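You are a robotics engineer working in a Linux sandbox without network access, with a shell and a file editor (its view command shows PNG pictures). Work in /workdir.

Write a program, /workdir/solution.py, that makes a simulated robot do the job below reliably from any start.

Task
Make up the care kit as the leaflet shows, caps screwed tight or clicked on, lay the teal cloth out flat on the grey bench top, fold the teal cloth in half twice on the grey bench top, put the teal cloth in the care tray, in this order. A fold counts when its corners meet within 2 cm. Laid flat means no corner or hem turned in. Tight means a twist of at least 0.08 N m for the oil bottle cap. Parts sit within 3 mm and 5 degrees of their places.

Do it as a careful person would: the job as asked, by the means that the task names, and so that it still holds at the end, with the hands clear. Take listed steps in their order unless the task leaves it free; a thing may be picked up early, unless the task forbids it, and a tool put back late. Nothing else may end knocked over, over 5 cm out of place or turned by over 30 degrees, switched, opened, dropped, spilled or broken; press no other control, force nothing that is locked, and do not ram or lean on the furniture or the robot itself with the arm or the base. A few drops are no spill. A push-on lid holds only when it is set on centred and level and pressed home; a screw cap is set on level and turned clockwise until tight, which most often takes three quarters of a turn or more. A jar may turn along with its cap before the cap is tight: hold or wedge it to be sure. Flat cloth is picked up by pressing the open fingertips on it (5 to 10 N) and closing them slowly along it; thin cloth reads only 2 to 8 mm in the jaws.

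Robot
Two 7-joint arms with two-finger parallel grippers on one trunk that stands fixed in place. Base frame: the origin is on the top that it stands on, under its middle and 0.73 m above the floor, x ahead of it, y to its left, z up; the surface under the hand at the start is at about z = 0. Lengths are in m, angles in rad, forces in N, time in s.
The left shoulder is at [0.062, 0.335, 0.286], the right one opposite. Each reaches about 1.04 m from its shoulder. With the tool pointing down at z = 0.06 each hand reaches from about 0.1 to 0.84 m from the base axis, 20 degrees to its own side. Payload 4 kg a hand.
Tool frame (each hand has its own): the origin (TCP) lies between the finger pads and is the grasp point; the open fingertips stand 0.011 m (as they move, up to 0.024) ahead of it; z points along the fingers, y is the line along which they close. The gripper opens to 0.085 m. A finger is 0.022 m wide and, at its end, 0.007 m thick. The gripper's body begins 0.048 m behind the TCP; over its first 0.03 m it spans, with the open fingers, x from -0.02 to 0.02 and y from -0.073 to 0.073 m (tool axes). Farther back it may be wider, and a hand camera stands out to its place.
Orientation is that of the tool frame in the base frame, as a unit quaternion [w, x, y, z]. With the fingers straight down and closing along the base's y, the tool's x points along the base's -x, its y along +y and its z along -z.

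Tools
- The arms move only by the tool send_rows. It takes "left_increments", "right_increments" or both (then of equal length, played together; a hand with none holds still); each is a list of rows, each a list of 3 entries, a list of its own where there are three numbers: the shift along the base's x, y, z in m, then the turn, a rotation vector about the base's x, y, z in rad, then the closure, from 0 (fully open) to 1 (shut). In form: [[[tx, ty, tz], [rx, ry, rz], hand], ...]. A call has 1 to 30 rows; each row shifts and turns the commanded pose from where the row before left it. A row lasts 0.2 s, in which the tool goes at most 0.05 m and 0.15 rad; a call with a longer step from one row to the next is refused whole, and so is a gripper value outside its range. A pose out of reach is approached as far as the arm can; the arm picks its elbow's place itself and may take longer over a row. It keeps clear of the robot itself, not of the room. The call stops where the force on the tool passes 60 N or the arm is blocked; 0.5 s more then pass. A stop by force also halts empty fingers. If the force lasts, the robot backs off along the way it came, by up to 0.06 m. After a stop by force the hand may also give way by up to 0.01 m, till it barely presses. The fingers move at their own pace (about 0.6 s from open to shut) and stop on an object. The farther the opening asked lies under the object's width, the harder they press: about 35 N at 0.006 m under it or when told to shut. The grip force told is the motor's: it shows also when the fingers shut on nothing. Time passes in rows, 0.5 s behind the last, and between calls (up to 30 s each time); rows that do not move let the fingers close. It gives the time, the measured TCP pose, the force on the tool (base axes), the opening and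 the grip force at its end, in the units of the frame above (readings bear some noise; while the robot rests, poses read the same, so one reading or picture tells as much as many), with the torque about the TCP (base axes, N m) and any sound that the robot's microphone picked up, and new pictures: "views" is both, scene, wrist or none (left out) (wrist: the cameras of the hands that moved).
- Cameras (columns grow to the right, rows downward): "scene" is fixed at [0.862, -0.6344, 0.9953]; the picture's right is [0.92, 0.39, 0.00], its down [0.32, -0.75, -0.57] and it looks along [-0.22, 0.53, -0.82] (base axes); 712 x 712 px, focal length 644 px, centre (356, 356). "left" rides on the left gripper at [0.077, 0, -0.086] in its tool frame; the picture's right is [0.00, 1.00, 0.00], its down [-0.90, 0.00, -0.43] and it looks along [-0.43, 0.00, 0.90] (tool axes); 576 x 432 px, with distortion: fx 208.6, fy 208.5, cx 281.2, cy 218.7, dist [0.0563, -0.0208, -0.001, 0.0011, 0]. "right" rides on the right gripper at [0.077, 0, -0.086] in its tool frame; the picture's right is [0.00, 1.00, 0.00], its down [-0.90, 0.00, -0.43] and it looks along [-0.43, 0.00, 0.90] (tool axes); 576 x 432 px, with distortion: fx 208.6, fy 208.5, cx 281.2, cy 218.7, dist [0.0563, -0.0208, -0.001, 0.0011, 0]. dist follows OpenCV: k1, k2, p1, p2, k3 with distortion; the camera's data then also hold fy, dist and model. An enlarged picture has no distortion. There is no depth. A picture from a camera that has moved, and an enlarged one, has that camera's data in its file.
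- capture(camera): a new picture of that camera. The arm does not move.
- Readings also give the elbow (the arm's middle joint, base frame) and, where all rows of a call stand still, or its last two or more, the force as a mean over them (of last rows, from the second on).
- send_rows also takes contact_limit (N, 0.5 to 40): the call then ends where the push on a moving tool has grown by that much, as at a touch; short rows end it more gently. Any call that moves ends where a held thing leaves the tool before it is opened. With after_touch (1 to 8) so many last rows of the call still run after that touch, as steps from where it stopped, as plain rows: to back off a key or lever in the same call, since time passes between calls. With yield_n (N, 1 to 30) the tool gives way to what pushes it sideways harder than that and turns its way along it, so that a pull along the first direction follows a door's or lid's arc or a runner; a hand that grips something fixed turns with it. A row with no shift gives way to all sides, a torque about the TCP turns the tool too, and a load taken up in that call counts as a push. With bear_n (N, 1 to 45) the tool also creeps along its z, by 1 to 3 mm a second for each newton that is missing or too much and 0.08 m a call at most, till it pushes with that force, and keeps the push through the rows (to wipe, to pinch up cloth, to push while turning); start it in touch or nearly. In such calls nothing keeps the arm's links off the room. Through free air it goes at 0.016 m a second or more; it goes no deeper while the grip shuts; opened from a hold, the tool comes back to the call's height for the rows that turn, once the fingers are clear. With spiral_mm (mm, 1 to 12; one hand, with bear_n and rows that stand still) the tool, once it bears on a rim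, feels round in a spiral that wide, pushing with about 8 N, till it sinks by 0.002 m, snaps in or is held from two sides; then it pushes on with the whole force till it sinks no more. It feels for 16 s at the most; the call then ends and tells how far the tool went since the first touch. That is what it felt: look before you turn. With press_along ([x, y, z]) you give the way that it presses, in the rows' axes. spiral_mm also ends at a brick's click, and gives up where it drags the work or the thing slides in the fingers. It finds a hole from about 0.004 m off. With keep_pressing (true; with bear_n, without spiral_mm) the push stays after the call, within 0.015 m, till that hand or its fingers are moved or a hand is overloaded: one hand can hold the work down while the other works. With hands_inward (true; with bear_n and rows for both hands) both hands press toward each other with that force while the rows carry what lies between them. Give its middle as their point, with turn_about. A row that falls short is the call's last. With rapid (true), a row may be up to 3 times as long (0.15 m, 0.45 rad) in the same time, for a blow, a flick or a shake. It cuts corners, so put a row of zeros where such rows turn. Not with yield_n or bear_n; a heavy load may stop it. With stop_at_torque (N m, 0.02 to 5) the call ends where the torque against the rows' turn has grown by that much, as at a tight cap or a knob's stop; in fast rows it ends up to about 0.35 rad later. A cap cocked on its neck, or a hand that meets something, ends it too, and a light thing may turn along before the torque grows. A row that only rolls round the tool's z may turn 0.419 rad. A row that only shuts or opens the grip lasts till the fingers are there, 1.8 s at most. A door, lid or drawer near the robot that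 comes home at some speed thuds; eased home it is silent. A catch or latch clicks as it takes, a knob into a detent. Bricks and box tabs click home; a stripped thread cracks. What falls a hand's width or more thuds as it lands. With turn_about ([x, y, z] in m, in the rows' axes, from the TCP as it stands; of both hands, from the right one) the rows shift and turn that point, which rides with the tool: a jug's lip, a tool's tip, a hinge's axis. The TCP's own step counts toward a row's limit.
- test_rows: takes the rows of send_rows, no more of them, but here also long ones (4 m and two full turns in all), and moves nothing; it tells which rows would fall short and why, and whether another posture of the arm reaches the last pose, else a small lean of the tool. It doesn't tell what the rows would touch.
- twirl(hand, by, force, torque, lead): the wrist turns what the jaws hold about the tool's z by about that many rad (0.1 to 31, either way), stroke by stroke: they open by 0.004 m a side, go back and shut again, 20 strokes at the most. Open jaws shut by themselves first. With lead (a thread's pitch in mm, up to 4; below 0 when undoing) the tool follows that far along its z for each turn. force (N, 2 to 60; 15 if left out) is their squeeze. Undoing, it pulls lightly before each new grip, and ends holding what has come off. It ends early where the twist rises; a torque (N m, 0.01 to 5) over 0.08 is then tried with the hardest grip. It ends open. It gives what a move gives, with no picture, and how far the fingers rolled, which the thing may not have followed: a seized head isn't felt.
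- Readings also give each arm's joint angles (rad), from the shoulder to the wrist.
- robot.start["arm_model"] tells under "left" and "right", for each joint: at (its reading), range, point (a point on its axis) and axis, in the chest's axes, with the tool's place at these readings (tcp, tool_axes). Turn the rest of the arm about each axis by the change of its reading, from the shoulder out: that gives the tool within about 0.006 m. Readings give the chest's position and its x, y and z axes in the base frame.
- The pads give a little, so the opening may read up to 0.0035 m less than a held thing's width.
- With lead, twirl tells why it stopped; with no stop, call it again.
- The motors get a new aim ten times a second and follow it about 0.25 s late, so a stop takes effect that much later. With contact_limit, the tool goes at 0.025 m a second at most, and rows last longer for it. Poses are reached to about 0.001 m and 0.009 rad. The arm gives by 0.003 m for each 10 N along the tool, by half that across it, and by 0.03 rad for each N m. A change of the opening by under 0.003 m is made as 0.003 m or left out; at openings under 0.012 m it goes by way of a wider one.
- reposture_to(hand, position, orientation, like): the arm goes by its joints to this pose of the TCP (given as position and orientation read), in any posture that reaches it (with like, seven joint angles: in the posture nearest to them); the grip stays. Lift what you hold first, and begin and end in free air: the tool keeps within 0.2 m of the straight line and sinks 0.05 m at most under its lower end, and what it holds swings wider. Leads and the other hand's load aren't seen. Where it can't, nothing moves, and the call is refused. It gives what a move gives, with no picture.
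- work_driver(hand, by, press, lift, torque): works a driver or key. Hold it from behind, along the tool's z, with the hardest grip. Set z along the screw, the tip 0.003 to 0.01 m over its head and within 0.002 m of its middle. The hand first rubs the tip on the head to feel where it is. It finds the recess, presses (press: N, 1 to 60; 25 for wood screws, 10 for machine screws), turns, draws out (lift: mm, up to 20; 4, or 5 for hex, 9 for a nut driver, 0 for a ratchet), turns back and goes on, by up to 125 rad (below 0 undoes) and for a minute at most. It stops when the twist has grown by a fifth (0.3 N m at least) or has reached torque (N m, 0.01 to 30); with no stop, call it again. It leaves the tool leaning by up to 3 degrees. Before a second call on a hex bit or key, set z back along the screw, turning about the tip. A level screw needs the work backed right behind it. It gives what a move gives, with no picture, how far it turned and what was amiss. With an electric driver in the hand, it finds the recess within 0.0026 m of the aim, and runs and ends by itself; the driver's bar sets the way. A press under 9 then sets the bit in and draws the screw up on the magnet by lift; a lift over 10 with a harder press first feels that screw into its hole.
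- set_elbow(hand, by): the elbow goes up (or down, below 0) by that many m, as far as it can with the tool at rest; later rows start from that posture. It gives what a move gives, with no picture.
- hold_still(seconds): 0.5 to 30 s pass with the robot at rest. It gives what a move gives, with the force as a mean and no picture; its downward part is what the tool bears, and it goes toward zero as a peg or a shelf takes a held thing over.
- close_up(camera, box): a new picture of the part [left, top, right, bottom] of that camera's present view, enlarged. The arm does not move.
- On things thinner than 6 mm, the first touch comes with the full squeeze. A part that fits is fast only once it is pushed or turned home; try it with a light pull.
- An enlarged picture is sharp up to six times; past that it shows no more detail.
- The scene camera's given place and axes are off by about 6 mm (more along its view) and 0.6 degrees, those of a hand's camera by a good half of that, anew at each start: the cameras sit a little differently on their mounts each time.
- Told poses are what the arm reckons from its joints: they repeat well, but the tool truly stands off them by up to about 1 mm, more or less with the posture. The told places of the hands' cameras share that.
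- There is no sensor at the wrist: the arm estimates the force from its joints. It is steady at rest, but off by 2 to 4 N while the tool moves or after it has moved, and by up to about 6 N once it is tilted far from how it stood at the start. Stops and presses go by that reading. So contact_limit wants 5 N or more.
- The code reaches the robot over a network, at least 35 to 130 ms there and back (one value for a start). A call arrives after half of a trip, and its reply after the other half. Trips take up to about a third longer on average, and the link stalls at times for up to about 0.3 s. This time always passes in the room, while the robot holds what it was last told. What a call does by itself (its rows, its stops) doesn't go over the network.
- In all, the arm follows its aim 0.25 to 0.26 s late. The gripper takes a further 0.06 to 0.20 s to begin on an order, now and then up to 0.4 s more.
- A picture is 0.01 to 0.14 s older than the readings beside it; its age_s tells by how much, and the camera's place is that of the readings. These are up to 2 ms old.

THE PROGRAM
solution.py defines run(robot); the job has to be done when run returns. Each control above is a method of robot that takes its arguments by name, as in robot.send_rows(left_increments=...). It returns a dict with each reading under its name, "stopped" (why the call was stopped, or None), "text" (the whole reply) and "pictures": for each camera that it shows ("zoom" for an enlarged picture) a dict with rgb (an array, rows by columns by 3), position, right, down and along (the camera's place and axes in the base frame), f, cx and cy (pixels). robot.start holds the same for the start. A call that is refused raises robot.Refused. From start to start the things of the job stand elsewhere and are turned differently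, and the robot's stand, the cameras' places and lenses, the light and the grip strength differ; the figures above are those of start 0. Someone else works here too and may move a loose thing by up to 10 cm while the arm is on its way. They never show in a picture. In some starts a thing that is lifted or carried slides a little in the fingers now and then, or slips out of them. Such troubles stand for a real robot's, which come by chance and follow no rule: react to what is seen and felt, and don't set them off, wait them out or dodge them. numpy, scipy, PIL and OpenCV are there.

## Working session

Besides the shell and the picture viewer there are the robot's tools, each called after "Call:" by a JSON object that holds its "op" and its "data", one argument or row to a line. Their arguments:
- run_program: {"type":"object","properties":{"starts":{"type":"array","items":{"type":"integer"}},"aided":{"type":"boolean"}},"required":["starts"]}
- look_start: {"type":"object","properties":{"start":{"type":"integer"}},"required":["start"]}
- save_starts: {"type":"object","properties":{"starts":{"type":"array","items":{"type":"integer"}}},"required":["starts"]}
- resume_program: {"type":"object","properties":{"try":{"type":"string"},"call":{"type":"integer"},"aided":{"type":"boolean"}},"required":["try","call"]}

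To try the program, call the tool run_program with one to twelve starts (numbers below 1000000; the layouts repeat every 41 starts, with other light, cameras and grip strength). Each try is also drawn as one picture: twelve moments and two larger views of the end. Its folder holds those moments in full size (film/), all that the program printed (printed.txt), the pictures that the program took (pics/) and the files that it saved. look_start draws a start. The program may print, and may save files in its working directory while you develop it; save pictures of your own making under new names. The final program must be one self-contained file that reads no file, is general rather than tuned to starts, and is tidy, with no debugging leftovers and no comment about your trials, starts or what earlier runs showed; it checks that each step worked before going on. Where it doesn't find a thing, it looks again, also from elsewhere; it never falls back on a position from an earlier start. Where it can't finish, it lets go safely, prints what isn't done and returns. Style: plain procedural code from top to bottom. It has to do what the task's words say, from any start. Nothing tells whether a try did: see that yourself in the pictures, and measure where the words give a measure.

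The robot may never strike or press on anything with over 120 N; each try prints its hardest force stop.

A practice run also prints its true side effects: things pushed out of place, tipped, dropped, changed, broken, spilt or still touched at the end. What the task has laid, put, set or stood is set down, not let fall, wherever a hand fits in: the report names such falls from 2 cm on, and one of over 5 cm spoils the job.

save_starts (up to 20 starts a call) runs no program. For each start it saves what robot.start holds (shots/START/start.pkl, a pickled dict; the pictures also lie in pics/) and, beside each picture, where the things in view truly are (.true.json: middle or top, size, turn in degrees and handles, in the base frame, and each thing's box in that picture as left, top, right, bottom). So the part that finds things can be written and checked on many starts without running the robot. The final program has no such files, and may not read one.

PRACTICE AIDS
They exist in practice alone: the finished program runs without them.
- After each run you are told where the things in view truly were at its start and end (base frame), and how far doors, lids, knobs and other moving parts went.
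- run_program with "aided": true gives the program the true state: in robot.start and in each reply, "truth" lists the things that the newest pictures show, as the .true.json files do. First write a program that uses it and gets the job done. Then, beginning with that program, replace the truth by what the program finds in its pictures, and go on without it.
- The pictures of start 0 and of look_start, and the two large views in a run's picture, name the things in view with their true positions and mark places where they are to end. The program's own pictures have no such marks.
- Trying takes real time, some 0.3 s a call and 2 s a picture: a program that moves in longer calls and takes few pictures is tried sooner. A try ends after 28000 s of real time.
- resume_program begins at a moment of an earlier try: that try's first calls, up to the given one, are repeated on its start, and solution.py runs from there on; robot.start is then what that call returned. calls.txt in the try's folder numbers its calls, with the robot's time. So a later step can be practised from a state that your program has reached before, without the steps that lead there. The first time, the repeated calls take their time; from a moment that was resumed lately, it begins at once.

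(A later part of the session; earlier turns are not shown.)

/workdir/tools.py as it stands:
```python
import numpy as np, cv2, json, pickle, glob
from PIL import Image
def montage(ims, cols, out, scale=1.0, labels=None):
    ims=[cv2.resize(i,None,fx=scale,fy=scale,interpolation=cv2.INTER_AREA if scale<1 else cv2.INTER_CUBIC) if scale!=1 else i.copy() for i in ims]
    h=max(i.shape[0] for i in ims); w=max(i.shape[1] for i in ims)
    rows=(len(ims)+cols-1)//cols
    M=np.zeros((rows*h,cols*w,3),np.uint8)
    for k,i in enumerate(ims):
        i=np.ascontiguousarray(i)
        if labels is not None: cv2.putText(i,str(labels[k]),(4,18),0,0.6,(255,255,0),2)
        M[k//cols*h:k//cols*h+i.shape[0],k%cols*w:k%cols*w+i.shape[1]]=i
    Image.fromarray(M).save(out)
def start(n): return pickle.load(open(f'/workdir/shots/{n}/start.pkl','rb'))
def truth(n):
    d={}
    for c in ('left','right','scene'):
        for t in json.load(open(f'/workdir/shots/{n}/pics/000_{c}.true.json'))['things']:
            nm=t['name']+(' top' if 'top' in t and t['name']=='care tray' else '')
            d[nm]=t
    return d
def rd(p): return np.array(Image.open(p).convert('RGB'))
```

View /workdir/tmp/m.png

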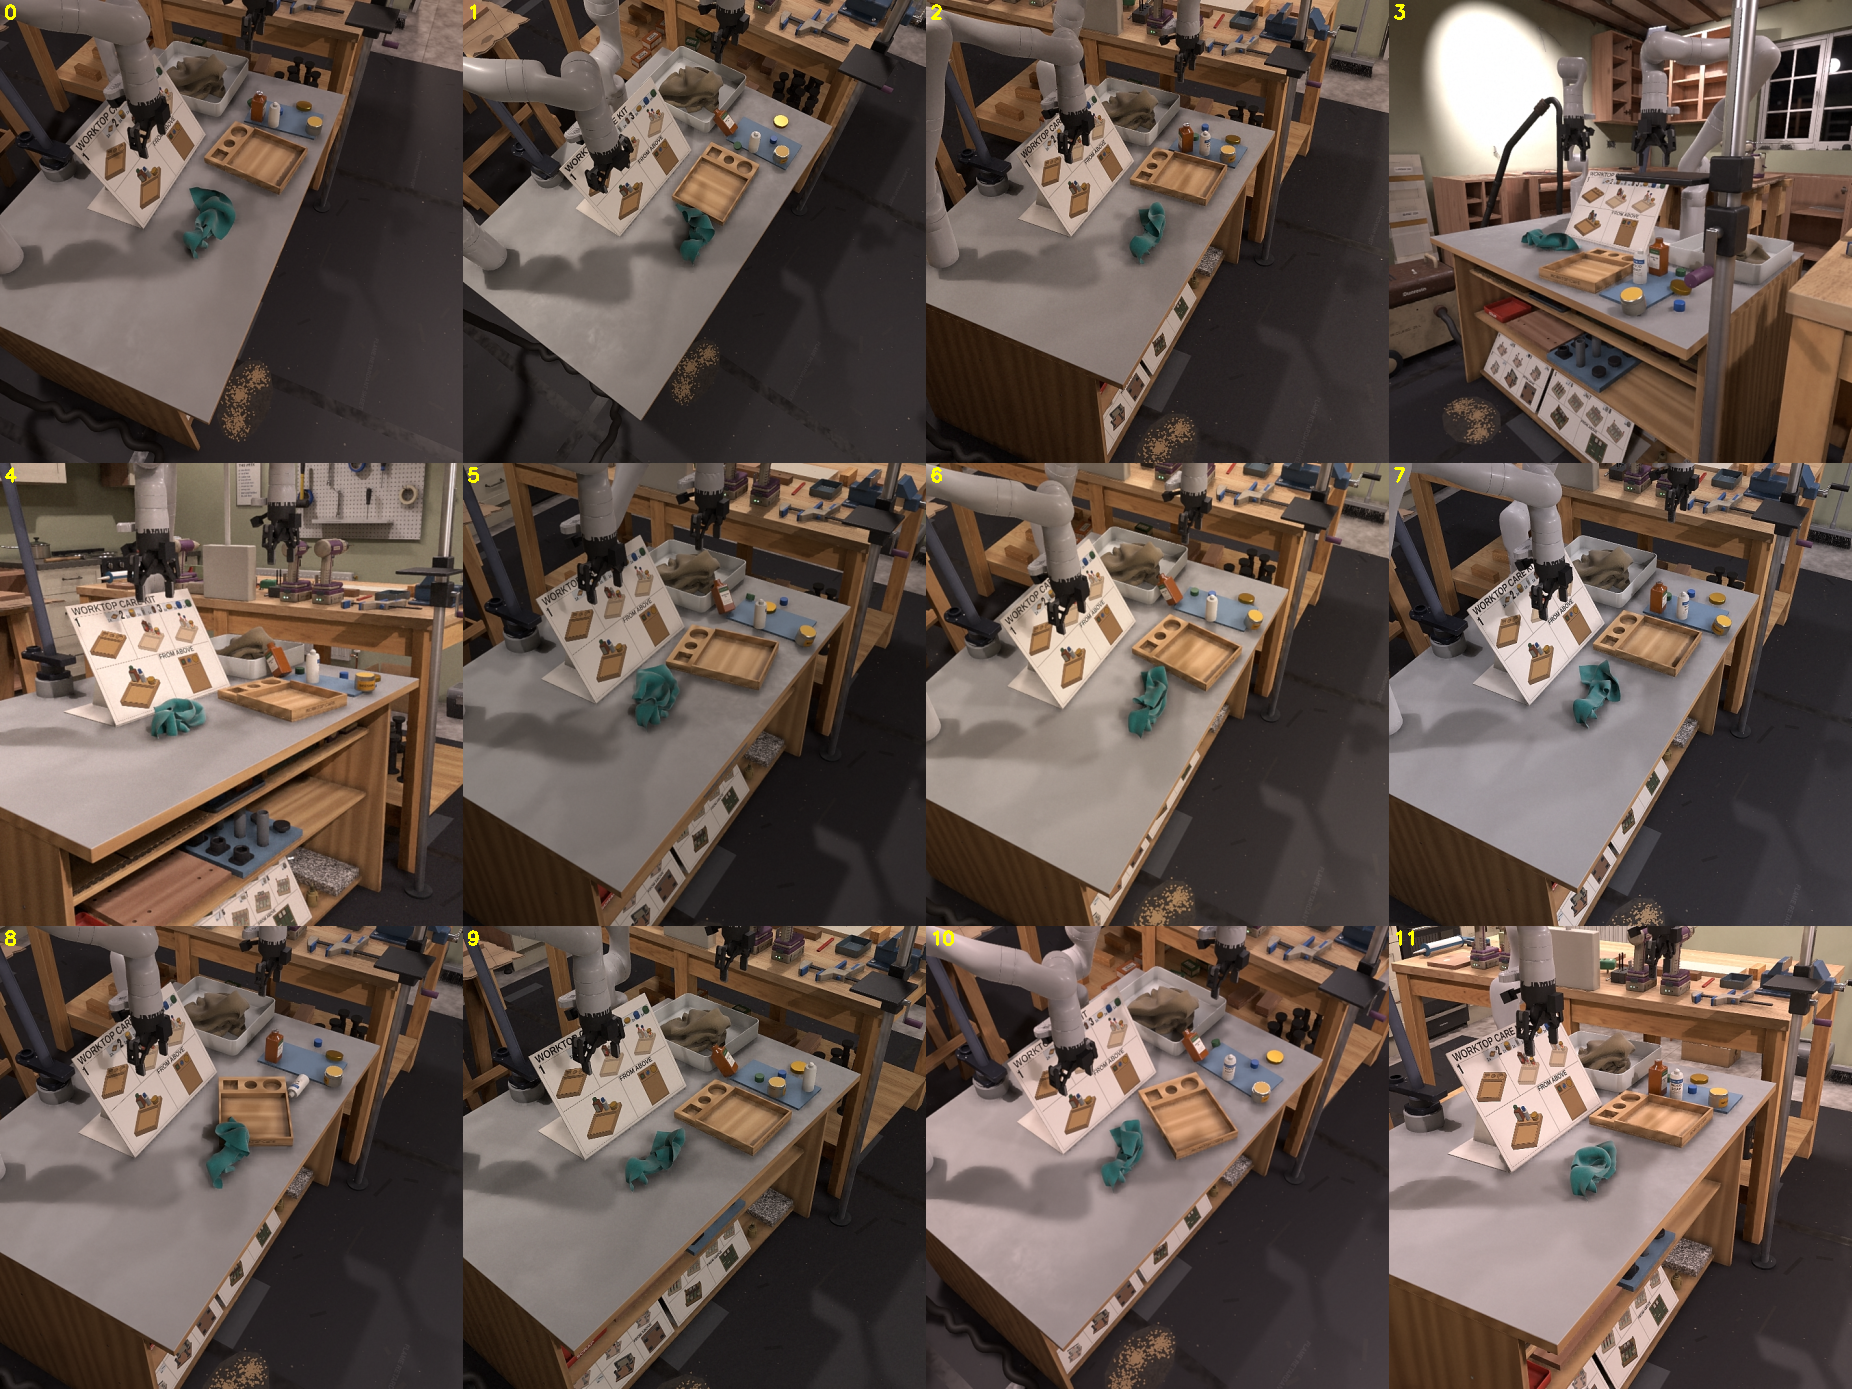

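```bash
cd /workdir; python3 -c "
from tools import *
montage([start(n)['pictures']['scene']['rgb'] for n in range(12,30)],6,'tmp/m.png',0.45,list(range(12,30)))
for nm in ['care tray','worktop oil bottle','wood soap bottle','beeswax tin','oil bottle cap','soap bottle cap','beeswax tin lid']:
    print(nm)
    for n in range(30):
        t=truth(n)
        v=t.get(nm)
        if v: print('  ',n,*v['centre'],int(v['yaw']),v['tilt'],end=' |')
        else: print('  ',n,'-',end=' |')
        if n%3==2: print()
for n in range(30):
    t=truth(n)
    print(n,[ (t[k].get('centre',t[k].get('top'))[:2],int(t[k].get('yaw',0))) for k in ('grey bench top','worktop care leaflet','care goods board','clothes tub','teal cloth') if k in t], [k for k in t if k not in truth(0)])
"
```

```text
care tray
   0 0.551 0.288 0.015 82 0 |   1 0.51 0.302 0.015 3 0 |   2 0.533 0.308 0.015 91 0 |
   3 0.564 0.303 0.015 98 0 |   4 0.547 0.289 0.015 79 0 |   5 0.534 0.25 0.015 101 0 |
   6 0.565 0.266 0.015 81 0 |   7 0.522 0.293 0.015 90 0 |   8 0.539 0.219 0.015 31 0 |
   9 0.555 0.289 0.015 91 0 |   10 0.54 0.288 0.015 63 0 |   11 0.52 0.302 0.015 89 0 |
   12 0.516 0.238 0.015 -85 0 |   13 0.547 0.239 0.015 -6 0 |   14 0.543 0.292 0.015 92 0 |
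   15 0.549 0.291 0.015 88 0 |   16 0.536 0.301 0.015 95 0 |   17 0.514 0.292 0.015 91 0 |
   18 0.558 0.297 0.015 85 0 |   19 0.55 0.252 0.015 68 0 |   20 0.536 0.304 0.015 94 0 |
   21 0.518 0.3 0.015 91 0 |   22 0.557 0.306 0.015 93 0 |   23 0.538 0.301 0.015 91 0 |
   24 0.524 0.286 0.015 85 0 |   25 0.554 0.339 0.015 91 0 |   26 0.557 0.251 0.015 111 0 |
   27 0.525 0.299 0.015 91 0 |   28 0.551 0.318 0.015 88 0 |   29 0.549 0.266 0.015 8 0 |
worktop oil bottle
   0 0.49 0.464 0.061 92 0 |   1 0.402 0.519 0.05 -90 50 |   2 0.492 0.455 0.061 135 0 |
   3 0.476 0.464 0.061 90 0 |   4 0.399 0.486 0.055 165 37 |   5 0.401 0.467 0.054 -114 38 |
   6 0.401 0.467 0.054 -12 40 |   7 0.476 0.464 0.061 90 0 |   8 0.476 0.464 0.061 90 0 |
   9 0.4 0.446 0.055 111 36 |   10 0.401 0.506 0.052 -91 44 |   11 0.466 0.451 0.061 -93 0 |
   12 0.62 0.442 0.061 21 0 |   13 0.475 0.48 0.061 153 0 |   14 0.476 0.464 0.061 90 0 |
   15 0.445 0.472 0.061 38 0 |   16 0.496 0.532 0.061 19 0 |   17 0.454 0.481 0.061 -176 0 |
   18 0.476 0.464 0.061 90 0 |   19 0.459 0.472 0.061 150 0 |   20 0.492 0.478 0.061 -172 0 |
   21 0.44 0.461 0.061 -31 0 |   22 0.447 0.472 0.061 -156 0 |   23 0.45 0.459 0.061 119 0 |
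   24 0.494 0.522 0.061 -53 0 |   25 0.476 0.514 0.061 90 0 |   26 0.503 0.47 0.061 69 0 |
   27 0.395 0.447 0.055 -90 37 |   28 0.549 0.48 0.061 180 0 |   29 0.397 0.518 0.054 -90 40 |
wood soap bottle
   0 0.551 0.453 0.054 161 0 |   1 0.543 0.498 0.054 166 0 |   2 0.56 0.464 0.054 90 0 |
   3 0.56 0.464 0.054 90 0 |   4 0.524 0.48 0.054 148 0 |   5 0.547 0.444 0.054 148 0 |
   6 0.566 0.442 0.054 -159 0 |   7 0.56 0.464 0.054 90 0 |   8 0.605 0.364 0.018 179 90 |
   9 0.654 0.535 0.054 -179 0 |   10 0.547 0.495 0.054 35 0 |   11 0.527 0.443 0.054 24 0 |
   12 0.526 0.443 0.054 168 0 |   13 0.538 0.443 0.054 -13 0 |   14 0.56 0.464 0.054 90 0 |
   15 0.58 0.463 0.054 -163 0 |   16 0.68 0.633 0.018 180 90 |   17 0.669 0.555 0.054 100 0 |
   18 0.56 0.464 0.054 90 0 |   19 0.579 0.461 0.054 91 0 |   20 0.56 0.464 0.054 90 0 |
   21 0.44 0.522 0.054 -179 0 |   22 0.56 0.464 0.054 90 0 |   23 0.56 0.464 0.054 90 0 |
   24 0.456 0.439 0.054 -171 0 |   25 0.56 0.514 0.054 90 0 |   26 0.583 0.468 0.054 -97 0 |
   27 0.553 0.446 0.054 66 0 |   28 0.67 0.573 0.054 -144 0 |   29 0.554 0.451 0.054 -161 0 |
beeswax tin
   0 0.685 0.477 0.028 -174 0 |   1 0.644 0.518 0.028 90 0 |   2 0.644 0.468 0.028 90 0 |
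   3 0.694 0.55 0.026 -90 15 |   4 0.676 0.497 0.028 47 0 |   5 0.697 0.447 0.026 86 14 |
   6 0.698 0.479 0.026 78 14 |   7 0.696 0.457 0.026 -31 14 |   8 0.681 0.454 0.028 -71 0 |
   9 0.591 0.459 0.028 144 0 |   10 0.671 0.487 0.028 104 0 |   11 0.644 0.468 0.028 90 0 |
   12 0.689 0.518 0.026 75 14 |   13 0.655 0.446 0.028 -129 0 |   14 0.683 0.454 0.028 -80 0 |
   15 0.691 0.471 0.027 170 19 |   16 0.698 0.477 0.025 -30 13 |   17 0.632 0.471 0.028 91 0 |
   18 0.644 0.468 0.028 90 0 |   19 0.68 0.455 0.028 34 0 |   20 0.695 0.575 0.025 -97 13 |
   21 0.648 0.462 0.028 92 0 |   22 0.644 0.468 0.028 90 0 |   23 0.644 0.468 0.028 90 0 |
   24 0.697 0.475 0.026 95 14 |   25 0.644 0.518 0.028 90 0 |   26 0.644 0.468 0.028 90 0 |
   27 0.638 0.474 0.028 92 0 |   28 0.63 0.498 0.028 -126 0 |   29 0.676 0.493 0.028 33 0 |
oil bottle cap
   0 0.442 0.526 0.015 -42 30 |   1 0.49 0.476 0.014 15 24 |   2 0.495 0.531 0.017 126 0 |
   3 0.444 0.518 0.017 32 0 |   4 0.444 0.542 0.017 168 0 |   5 0.448 0.572 0.014 -20 28 |
   6 0.466 0.534 0.017 45 0 |   7 0.476 0.538 0.017 90 0 |   8 0.464 0.522 0.017 176 0 |
   9 0.515 0.481 0.017 -146 0 |   10 0.429 0.596 0.014 -126 25 |   11 0.454 0.559 0.017 8 0 |
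   12 0.456 0.483 0.017 159 0 |   13 0.467 0.572 0.014 -67 28 |   14 0.483 0.576 0.013 5 21 |
   15 0.427 0.575 0.013 -41 19 |   16 0.439 0.52 0.017 -98 0 |   17 0.443 0.54 0.017 -4 0 |
   18 0.431 0.571 0.013 -20 19 |   19 0.494 0.534 0.017 91 0 |   20 0.449 0.55 0.017 -145 0 |
   21 0.674 0.529 0.017 38 0 |   22 0.436 0.549 0.017 -11 0 |   23 0.426 0.536 0.014 -88 24 |
   24 0.69 0.539 0.015 134 33 |   25 0.44 0.577 0.017 58 0 |   26 0.429 0.534 0.014 -176 29 |
   27 0.454 0.518 0.017 -179 0 |   28 0.432 0.569 0.015 -21 35 |   29 0.494 0.573 0.014 -172 25 |
soap bottle cap
   0 0.55 0.516 0.018 160 0 |   1 0.587 0.57 0.018 -74 0 |   2 0.502 0.611 0.01 169 0 |
   3 0.614 0.62 0.01 -170 0 |   4 0.565 0.589 0.01 -107 0 |   5 0.549 0.612 0.01 23 0 |
   6 0.526 0.544 0.018 -31 0 |   7 0.536 0.602 0.01 90 0 |   8 0.562 0.613 0.01 -135 0 |
   9 0.56 0.538 0.018 90 0 |   10 0.585 0.589 0.018 -153 0 |   11 0.549 0.511 0.018 104 0 |
   12 0.6 0.614 0.01 -81 0 |   13 0.545 0.548 0.018 -145 0 |   14 0.612 0.542 0.018 -115 0 |
   15 0.515 0.52 0.018 13 0 |   16 0.609 0.523 0.018 36 0 |   17 0.533 0.616 0.01 -107 0 |
   18 0.509 0.607 0.01 30 0 |   19 0.524 0.617 0.01 46 0 |   20 0.63 0.489 0.018 -89 0 |
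   21 0.517 0.525 0.018 75 0 |   22 0.514 0.61 0.01 122 0 |   23 0.553 0.61 0.01 -86 0 |
   24 0.542 0.608 0.01 -150 0 |   25 0.615 0.67 0.01 98 0 |   26 0.528 0.614 0.01 112 0 |
   27 0.516 0.62 0.01 27 0 |   28 0.508 0.671 0.01 21 0 |   29 0.567 0.589 0.013 -1 90 |
beeswax tin lid
   0 0.62 0.582 0.012 62 12 |   1 0.566 0.67 0.007 134 0 |   2 0.623 0.58 0.012 44 11 |
   3 0.528 0.57 0.013 -32 15 |   4 0.635 0.621 0.007 -82 0 |   5 0.526 0.541 0.015 91 0 |
   6 0.633 0.587 0.011 16 9 |   7 0.624 0.617 0.007 33 0 |   8 0.637 0.571 0.013 -73 15 |
   9 0.575 0.616 0.007 -131 0 |   10 0.615 0.667 0.007 3 0 |   11 0.527 0.619 0.007 -61 0 |
   12 0.537 0.541 0.015 -49 0 |   13 0.613 0.582 0.011 -4 11 |   14 0.62 0.62 0.007 -136 0 |
   15 0.53 0.595 0.011 -76 9 |   16 0.587 0.62 0.007 120 0 |   17 0.602 0.539 0.015 91 0 |
   18 0.615 0.536 0.015 90 0 |   19 0.616 0.617 0.007 44 0 |   20 0.576 0.613 0.007 -91 0 |
   21 0.53 0.616 0.007 -102 0 |   22 0.635 0.622 0.007 -75 0 |   23 0.626 0.609 0.007 139 0 |
   24 0.623 0.621 0.007 36 0 |   25 0.527 0.603 0.015 2 0 |   26 0.601 0.578 0.012 122 12 |
   27 0.587 0.549 0.015 -112 0 |   28 0.581 0.669 0.007 -134 0 |   29 0.64 0.586 0.011 -61 10 |
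0 [([0.34, 0.113], 90), ([0.26, 0.112], 90), ([0.573, 0.503], 92), ([0.205, 0.561], -180), ([0.516, -0.014], 0)] []
1 [([0.34, 0.162], 90), ([0.26, 0.162], 90), ([0.56, 0.55], 90), ([0.204, 0.611], 180), ([0.559, 0.095], 0)] []
2 [([0.34, 0.112], 90), ([0.26, 0.112], 90), ([0.56, 0.5], 90), ([0.205, 0.561], 180), ([0.571, 0.004], 0)] []
3 [([0.34, 0.113], 90), ([0.26, 0.112], 90), ([0.56, 0.5], 90), ([0.205, 0.561], -180), ([0.506, -0.011], 0)] []
4 [([0.34, 0.112], 90), ([0.26, 0.112], 90), ([0.556, 0.498], 90), ([0.205, 0.56], 180), ([0.454, 0.006], 0)] []
5 [([0.34, 0.113], 90), ([0.26, 0.112], 90), ([0.56, 0.5], 90), ([0.204, 0.561], 180), ([0.479, -0.003], 0)] []
6 [([0.34, 0.113], 90), ([0.26, 0.112], 90), ([0.56, 0.5], 90), ([0.204, 0.561], 180), ([0.567, 0.026], 0)] []
7 [([0.34, 0.113], 90), ([0.26, 0.112], 90), ([0.56, 0.5], 90), ([0.205, 0.561], -180), ([0.499, 0.015], 0)] ['blue quick clamp release tab']
8 [([0.34, 0.113], 90), ([0.26, 0.112], 90), ([0.56, 0.5], 90), ([0.205, 0.561], -180), ([0.568, 0.038], 0)] []
9 [([0.34, 0.113], 90), ([0.26, 0.112], 90), ([0.56, 0.5], 90), ([0.204, 0.561], 180), ([0.511, 0.011], 0)] []
10 [([0.34, 0.163], 90), ([0.26, 0.162], 90), ([0.559, 0.545], 86), ([0.204, 0.611], 180), ([0.499, 0.055], 0)] []
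11 [([0.34, 0.112], 90), ([0.26, 0.112], 90), ([0.56, 0.5], 90), ([0.205, 0.561], 180), ([0.523, -0.009], 0)] ['blue quick clamp']
12 [([0.34, 0.113], 90), ([0.26, 0.112], 90), ([0.552, 0.497], 88), ([0.205, 0.561], -180), ([0.502, -0.002], 0)] []
13 [([0.34, 0.113], 90), ([0.26, 0.112], 90), ([0.56, 0.5], 90), ([0.205, 0.561], -180), ([0.588, 0.032], 0)] []
14 [([0.34, 0.113], 90), ([0.26, 0.112], 90), ([0.56, 0.5], 90), ([0.205, 0.561], -180), ([0.583, 0.059], 0)] []
15 [([0.34, 0.112], 90), ([0.26, 0.112], 90), ([0.559, 0.509], 92), ([0.205, 0.561], 180), ([0.508, 0.019], 0)] []
16 [([0.34, 0.112], 90), ([0.26, 0.112], 90), ([0.56, 0.5], 90), ([0.205, 0.561], 180), ([0.468, 0.029], 0)] ['laser pole crank']
17 [([0.34, 0.113], 90), ([0.26, 0.112], 90), ([0.548, 0.502], 91), ([0.205, 0.561], -180), ([0.544, 0.003], 0)] ['blue quick clamp release tab']
18 [([0.34, 0.112], 90), ([0.493, -0.006], 0)] ['pilot drill battery release button', 'cabinet screwdriver battery release button', 'pilot drill', 'pilot drill battery', 'blue quick clamp', 'cabinet screwdriver battery']
19 [([0.34, 0.112], 90), ([0.26, 0.112], 90), ([0.579, 0.497], 91), ([0.205, 0.561], 180), ([0.513, 0.007], 0)] []
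20 [([0.34, 0.112], 90), ([0.26, 0.112], 90), ([0.56, 0.5], 90), ([0.205, 0.561], 180), ([0.572, 0.08], 0)] ['laser pole crank']
21 [([0.34, 0.113], 90), ([0.26, 0.112], 90), ([0.563, 0.491], 92), ([0.205, 0.561], -180), ([0.577, 0.055], 0)] []
22 [([0.34, 0.113], 90), ([0.26, 0.112], 90), ([0.56, 0.5], 90), ([0.205, 0.561], -180), ([0.483, 0.005], 0)] []
23 [([0.34, 0.113], 90), ([0.26, 0.112], 90), ([0.56, 0.5], 90), ([0.205, 0.561], -180), ([0.492, 0.017], 0)] []
24 [([0.34, 0.113], 90), ([0.26, 0.112], 90), ([0.56, 0.5], 90), ([0.205, 0.561], -180), ([0.536, 0.016], 0)] []
25 [([0.34, 0.163], 90), ([0.26, 0.162], 90), ([0.56, 0.55], 90), ([0.205, 0.611], -180), ([0.567, 0.066], 0)] ['blue quick clamp release tab']
26 [([0.34, 0.113], 90), ([0.26, 0.112], 90), ([0.56, 0.5], 90), ([0.205, 0.561], -180), ([0.528, -0.013], 0)] []
27 [([0.34, 0.113], 90), ([0.26, 0.112], 90), ([0.553, 0.504], 92), ([0.204, 0.561], 180), ([0.576, 0.046], 0)] []
28 [([0.34, 0.163], 90), ([0.26, 0.162], 90), ([0.56, 0.538], 86), ([0.205, 0.611], -180), ([0.466, 0.057], 0)] []
29 [([0.34, 0.113], 90), ([0.26, 0.112], 90), ([0.56, 0.5], 90), ([0.204, 0.561], -180), ([0.575, 0.013], 0)] []
```

View /workdir/tmp/m.png

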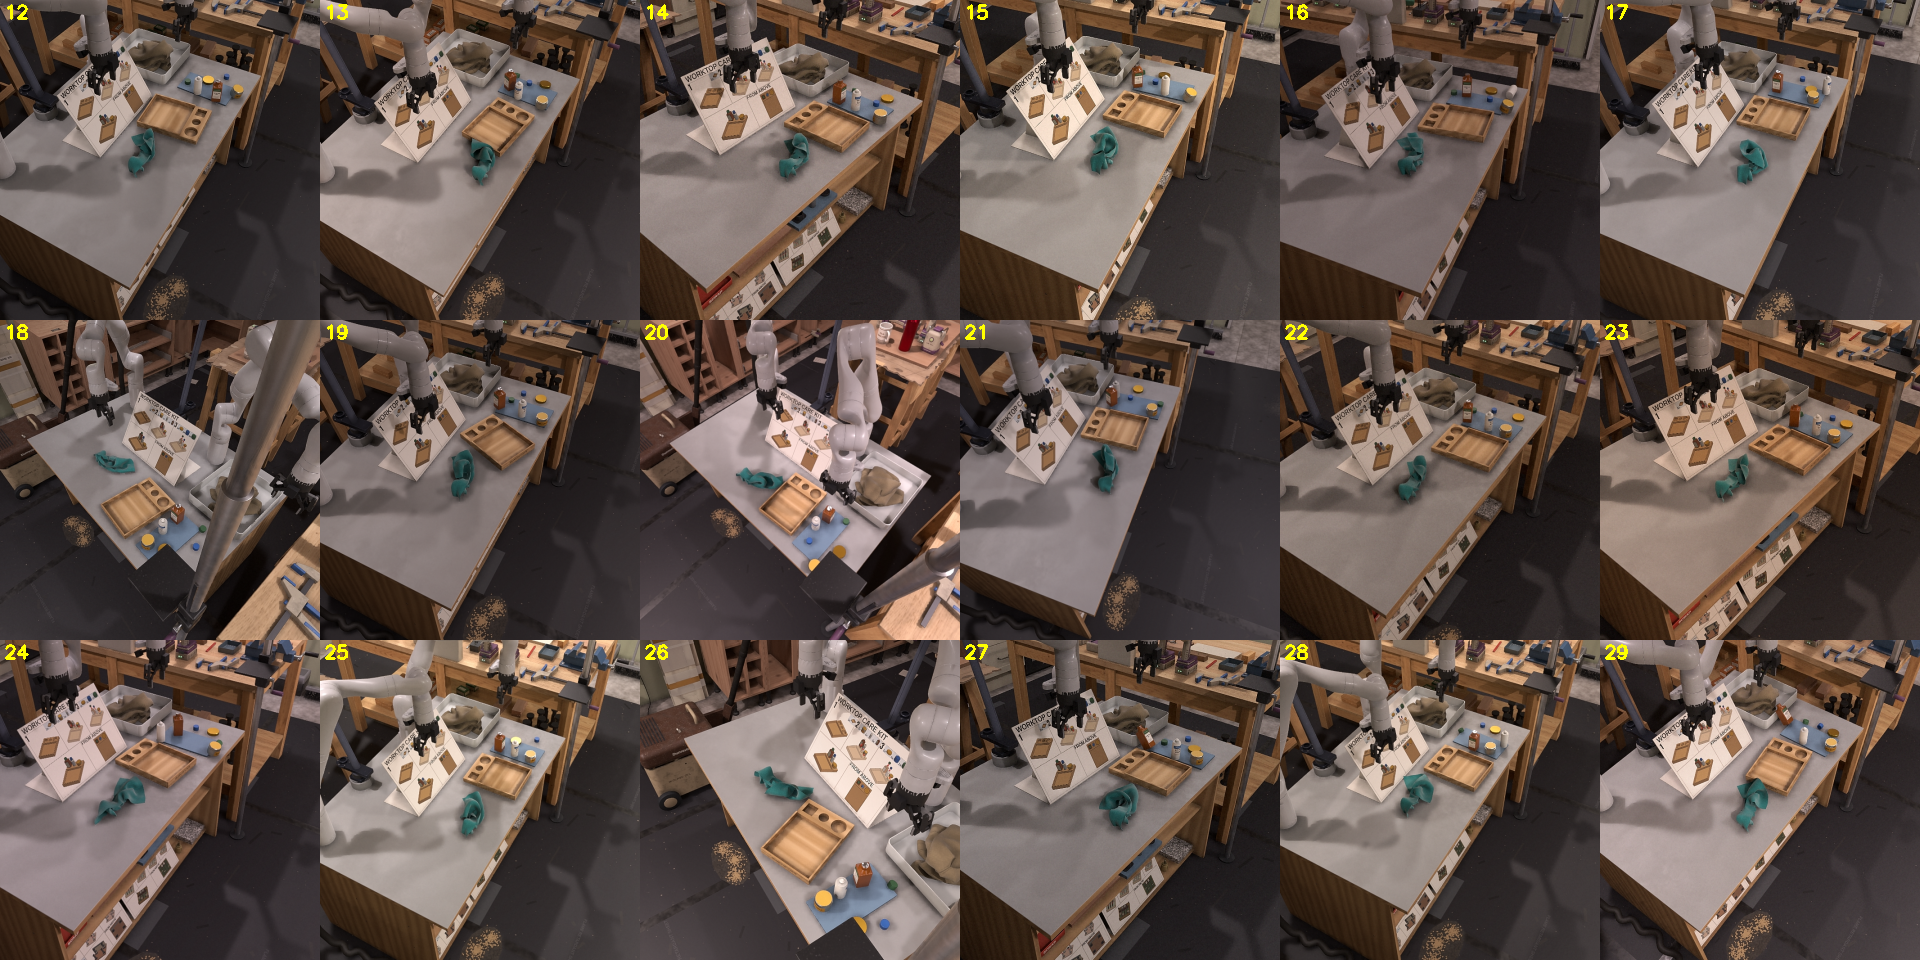

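```bash
cd /workdir; cat > solution.py <<'EOF'
import numpy as np
from PIL import Image
def run(robot):
    def cu(cam,box,name):
        r=robot.close_up(camera=cam,box=box)
        p=r['pictures']['zoom']
        print(name,{k:(v if k!='rgb' else v.shape) for k,v in p.items()}, r['text'][:200])
        Image.fromarray(p['rgb']).save(name+'.png')
    cu('scene',[90,175,360,420],'leaf')
    cu('scene',[130,185,250,305],'leaf1')
    cu('scene',[220,185,340,305],'leaf2')
    cu('scene',[130,290,250,410],'leaf3')
    cu('scene',[230,275,350,395],'leaf4')
    cu('scene',[390,260,600,400],'parts')
    cu('left',[220,110,400,290],'lparts')
EOF
```

```text
(no output)
```

Call:
{"op": "run_program", "data": {
  "starts": [4]
}}

```text
start 4: the program ran to its end; ended at 2 s after 7 calls; force stops 0; side effects: none; picture: runs/003_start4/film.png
truly, at the start (base frame, m): care tray middle [0.547, 0.289, 0.015], turned 79.0 degrees; beeswax tin middle [0.676, 0.497, 0.028], turned 47.0 degrees; wood soap bottle middle [0.524, 0.48, 0.054], turned 148.0 degrees; worktop oil bottle middle [0.399, 0.486, 0.055], turned 165.0 degrees; oil bottle cap middle [0.444, 0.542, 0.017], turned 168.0 degrees; soap bottle cap middle [0.565, 0.589, 0.01], turned -107.0 degrees; beeswax tin lid middle [0.635, 0.621, 0.007], turned -82.0 degrees; teal cloth middle [0.454, 0.006, 0.018], its own corners [[0.498, -0.106, 0.006], [0.486, -0.003, 0.001], [0.355, 0.081, 0.009], [0.433, -0.05, 0.038]], 25% lying open; grey bench top top [0.34, 0.112, 0.0], turned 90.0 degrees; care tray top [0.581, 0.283, 0.006], turned 79.0 degrees; worktop care leaflet middle [0.26, 0.112, 0.133], turned 90.0 degrees; care goods board middle [0.556, 0.498, 0.004], turned 90.0 degrees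; beige shorts middle [0.217, 0.555, 0.037], its own corners (two of the hem, then the upper outer ends) [[0.226, 0.606, 0.005], [0.106, 0.599, 0.005], [0.093, 0.49, 0.009], [0.243, 0.465, 0.007]], the middle of its top edge [0.139, 0.537, 0.005], 19% lying open; clothes tub middle [0.205, 0.56, 0.03], turned 180.0 degrees; laser bracket middle [0.76, 0.723, 0.311], slid to -0.0 (shut 0.0, open 0.16)
truly, at the end (base frame, m): care tray middle [0.547, 0.289, 0.015], turned 79.0 degrees; beeswax tin middle [0.676, 0.497, 0.028], turned 47.0 degrees; wood soap bottle middle [0.524, 0.48, 0.054], turned 148.0 degrees; worktop oil bottle middle [0.399, 0.486, 0.055], turned 165.0 degrees; oil bottle cap middle [0.444, 0.542, 0.017], turned 168.0 degrees; soap bottle cap middle [0.565, 0.589, 0.01], turned -107.0 degrees; beeswax tin lid middle [0.635, 0.621, 0.007], turned -82.0 degrees; teal cloth middle [0.454, 0.006, 0.018], its own corners [[0.498, -0.106, 0.006], [0.486, -0.003, 0.001], [0.355, 0.081, 0.009], [0.433, -0.05, 0.038]], 25% lying open; grey bench top top [0.34, 0.112, 0.0], turned 90.0 degrees; care tray top [0.581, 0.283, 0.006], turned 79.0 degrees; worktop care leaflet middle [0.26, 0.112, 0.133], turned 90.0 degrees; care goods board middle [0.556, 0.498, 0.004], turned 90.0 degrees; beige shorts middle [0.217, 0.555, 0.037], its own corners (two of the hem, then the upper outer ends) [[0.226, 0.606, 0.005], [0.106, 0.599, 0.005], [0.093, 0.49, 0.009], [0.243, 0.465, 0.007]], the middle of its top edge [0.139, 0.537, 0.005], 19% lying open; clothes tub middle [0.205, 0.56, 0.03], turned 180.0 degrees; laser bracket middle [0.76, 0.723, 0.311], slid to -0.0 (shut 0.0, open 0.16)
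truly, parts that move: laser bracket slides from 0 (shut) to 160 (open) mm: -0 at the start, -0 to -0 on the way, -0 at the end
leaf {'position': array([ 1.421 , -1.0121,  0.4671]), 'right': array([0.7747, 0.6324, 0.    ]), 'down': array([ 0.1784, -0.2185, -0.9594]), 'along': array([-0.6067,  0.7432, -0.2821]), 'f': 2579.3, 'cx': 701.5, 'cy': 510.3, 'age_s': 0.032, 'rgb': (712, 712, 3)} 2.64 times; it has an f, cx and cy of its own
leaf1 {'position': array([ 1.421 , -1.0121,  0.4671]), 'right': array([0.7747, 0.6324, 0.    ]), 'down': array([ 0.1784, -0.2185, -0.9594]), 'along': array([-0.6067,  0.7432, -0.2821]), 'f': 5803.4, 'cx': 1340.9, 'cy': 1014.6, 'age_s': 0.048, 'rgb': (712, 712, 3)} 5.93 times; it has an f, cx and cy of its own
leaf2 {'position': array([ 1.421 , -1.0121,  0.4671]), 'right': array([0.7747, 0.6324, 0.    ]), 'down': array([ 0.1784, -0.2185, -0.9594]), 'along': array([-0.6067,  0.7432, -0.2821]), 'f': 5803.4, 'cx': 806.9, 'cy': 1014.6, 'age_s': 0.051, 'rgb': (712, 712, 3)} 5.93 times; it has an f, cx and cy of its own
leaf3 {'position': array([ 1.421 , -1.0121,  0.4671]), 'right': array([0.7747, 0.6324, 0.    ]), 'down': array([ 0.1784, -0.2185, -0.9594]), 'along': array([-0.6067,  0.7432, -0.2821]), 'f': 5803.4, 'cx': 1340.9, 'cy': 391.6, 'age_s': 0.043, 'rgb': (712, 712, 3)} 5.93 times; it has an f, cx and cy of its own
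leaf4 {'position': array([ 1.421 , -1.0121,  0.4671]), 'right': array([0.7747, 0.6324, 0.    ]), 'down': array([ 0.1784, -0.2185, -0.9594]), 'along': array([-0.6067,  0.7432, -0.2821]), 'f': 5803.4, 'cx': 747.6, 'cy': 480.6, 'age_s': 0.046, 'rgb': (712, 712, 3)} 5.93 times; it has an f, cx and cy of its own
parts {'position': array([ 1.421 , -1.0121,  0.4671]), 'right': array([0.7747, 0.6324, 0.    ]), 'down': array([ 0.1784, -0.2185, -0.9594]), 'along': array([-0.6067,  0.7432, -0.2821]), 'f': 3316.2, 'cx': -115.3, 'cy': 444.2, 'age_s': 0.029, 'rgb': (712, 712, 3)} 3.39 times; it has an f, cx and cy of its own
lparts {'position': array([0.3605, 0.4492, 0.4319]), 'right': array([1.6e-03, 1.0e+00, 9.0e-04]), 'down': array([ 0.9016, -0.0019,  0.4324]), 'along': array([ 4.324e-01,  1.000e-04, -9.016e-01]), 'f': 510.2, 'cx': 219.7, 'cy': 261.7, 'age_s': 0.019, 'rgb': (435, 576, 3)} 2.45 times; it has an f, cx and cy of its own
```

```bash
cd /workdir; ls -R runs/003_start4 | head -40; cat runs/003_start4/calls.txt; python3 -c "
from tools import *
d='runs/003_start4/'
montage([rd(d+n+'.png') for n in ['leaf','leaf1','leaf2','leaf3','leaf4','parts']],3,'tmp/m.png',0.9)"
```

```text
runs/003_start4:
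calls.txt
film
film.png
leaf.png
leaf1.png
leaf2.png
leaf3.png
leaf4.png
lparts.png
parts.png
pics
printed.txt
solution.py

runs/003_start4/film:
00_0s.png
01_0s.png
02_0s.png
03_0s.png
04_0s.png
05_0s.png
06_2s.png
07_2s.png
08_2s.png
09_2s.png
10_2s.png
11_2s.png

runs/003_start4/pics:
000_left.json
000_left.png
000_right.json
000_right.png
000_scene.json
000_scene.png
001_zoom.json
001_zoom.png
002_zoom.json
002_zoom.png
1 0.1 s close_up
2 0.4 s close_up
3 0.8 s close_up
4 1.1 s close_up
5 1.5 s close_up
6 1.9 s close_up
7 2.2 s close_up
```

View /workdir/tmp/m.png

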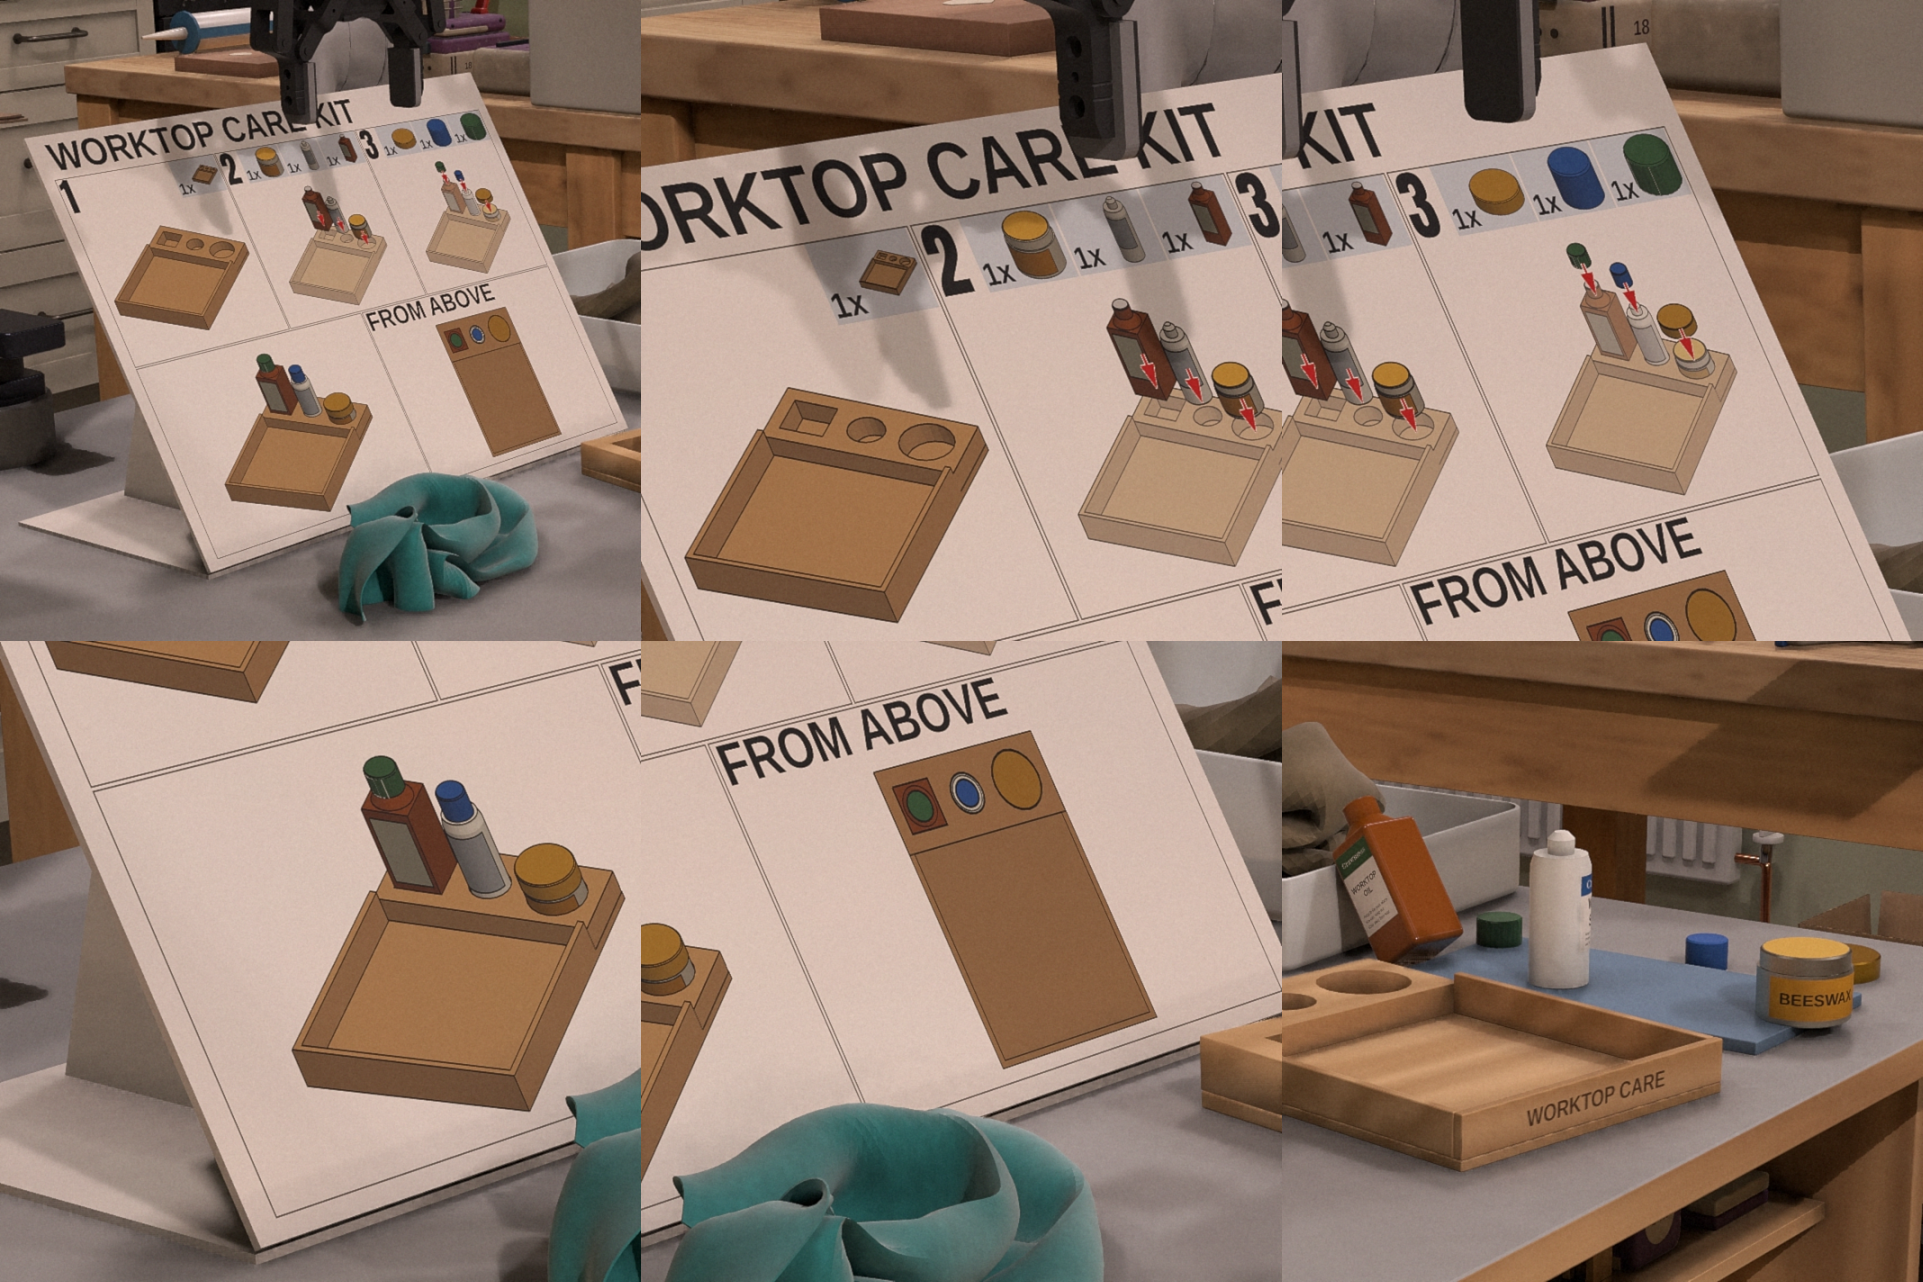

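```bash
cd /workdir; which gcc g++ cc clang; mkdir -p src exp; cat > src/a_core.py <<'EOF'
import numpy as np
import cv2
from scipy import ndimage
from scipy.optimize import least_squares
from scipy.spatial.transform import Rotation

HANDS = ("left", "right")
EX, EY, EZ = np.eye(3)
S = {}


class Failed(Exception):
    """A step could not be done."""


# ---------------------------------------------------------------- geometry

def vec(*a):
    return np.array(a, float)


def norm(v):
    return float(np.linalg.norm(v))


def unit(v):
    return np.asarray(v, float) / max(norm(v), 1e-12)


def rot(v):
    return Rotation.from_rotvec(np.array(v, float)).as_matrix()


def rotvec(R):
    return Rotation.from_matrix(R).as_rotvec()


def wrap(a):
    return (a + np.pi) % (2 * np.pi) - np.pi


def heading(a):
    return vec(np.cos(a), np.sin(a), 0)


def frame(z, y):
    """Axes (as columns) with the given z and with y as near to the given one as can be."""
    z = unit(z)
    x = unit(np.cross(y, z))
    return np.column_stack([x, np.cross(z, x), z])


def down(yaw, lean=0.0):
    """Tool pointing down, its camera looking along the heading yaw; lean swings the fingers that way."""
    return frame(-EZ * np.cos(lean) + heading(yaw) * np.sin(lean), heading(yaw + np.pi / 2))


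# ---------------------------------------------------------------- motion

def note(reply):
    """Keeps the readings of a reply."""
    for h in HANDS:
        if h + "_position" in reply:
            w, x, y, z = reply[h + "_orientation"]
            S[h].update(p=vec(*reply[h + "_position"]), R=Rotation.from_quat([x, y, z, w]).as_matrix(),
                        gap=reply[h + "_finger_gap"], force=vec(*reply[h + "_contact_force"]),
                        q=vec(*reply[h + "_joint angles"]))
    return reply


def begin(robot):
    S.update(robot=robot, left={}, right={})
    note(robot.start)
    for h in HANDS:
        S[h]["grip"] = 0.0 if S[h]["gap"] > 0.08 else 1.0
EOF
cat > src/z_dev.py <<'EOF'

# ---- development helpers
import time, pickle
from PIL import Image
def log(*a):
    print(*[np.round(x,4).tolist() if isinstance(x,np.ndarray) else (round(x,4) if isinstance(x,float) else x) for x in a],flush=True)
def tr(reply,name):
    for t in reply.get('truth') or []:
        if t['name']==name: return t
def savepic(p,name):
    Image.fromarray(p['rgb']).save(name+'.png')
EOF
cat > exp/e1.py <<'EOF'
def mv(h,p=None,R=None,grip=None,step=0.03,**kw):
    st=S[h]
    p=st['p'] if p is None else vec(*p); R=st['R'] if R is None else R
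    if grip is not None: st['grip']=grip
    d=p-st['p']; w=rotvec(R@st['R'].T)
    n=max(1,int(np.ceil(max(norm(d)/step,norm(w)/0.14))))
    rows=[[list(d/n),list(w/n),st['grip']]]*n
    t=time.time()
    for i in range(0,n,30):
        r=note(S['robot'].send_rows(**{h+'_increments':rows[i:i+30]},**kw))
    log('mv',h,'n',n,'err',S[h]['p']-p,'gap',S[h]['gap'],'F',S[h]['force'],'stop',r['stopped'],'clock',r['clock'],'real',time.time()-t)
    return r
def cap(cam,name,box=None):
    t=time.time()
    r=S['robot'].capture(camera=cam) if box is None else S['robot'].close_up(camera=cam,box=box)
    savepic(r['pictures'][cam if box is None else 'zoom'],name)
    log('cap',name,time.time()-t,tr(r,'teal cloth'))
    return r
def run(robot):
    begin(robot)
    log(list(robot.start.keys()))
    c=tr(robot.start,'teal cloth')
    r=mv('right',[0.50,-0.01,0.2],down(0))
    log(r['text']); log(list(r.keys()))
    cap('right','a'); cap('right','a2',[170,90,410,270])
    k=vec(*c['own_corners'][0])
    mv('right',[k[0],k[1]+0.015,0.1],down(-np.pi/2),grip=0.4)
    cap('right','b')
    mv('right',[k[0],k[1]+0.015,0.035])
    r=mv('right',[k[0],k[1]+0.015,0.0],contact_limit=6)
    log(r['text'])
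    cap('right','c')
    mv('right',grip=1.0)
    cap('right','d')
    mv('right',[0.53,-0.15,0.5])
    cap('scene','e'); cap('right','f')
    mv('left',[0.5,0.3,0.35],down(-np.pi/2))
    mv('left',[0.53,0.15,0.25],down(-np.pi/2,np.pi/2+0.0))
    cap('left','g'); cap('scene','h')
EOF
cat > build.sh <<'EOF'
#!/bin/bash
cd /workdir; cat src/*.py "$@" > solution.py; python3 -c "import ast;ast.parse(open('solution.py').read())"; wc -l solution.py; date
EOF
chmod +x build.sh; ./build.sh exp/e1.py
```

```text
125 solution.py
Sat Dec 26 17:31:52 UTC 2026which: no gcc in (/usr/local/sbin:/usr/local/bin:/usr/sbin:/usr/bin:/sbin:/bin)
which: no g++ in (/usr/local/sbin:/usr/local/bin:/usr/sbin:/usr/bin:/sbin:/bin)
which: no cc in (/usr/local/sbin:/usr/local/bin:/usr/sbin:/usr/bin:/sbin:/bin)
which: no clang in (/usr/local/sbin:/usr/local/bin:/usr/sbin:/usr/bin:/sbin:/bin)
```

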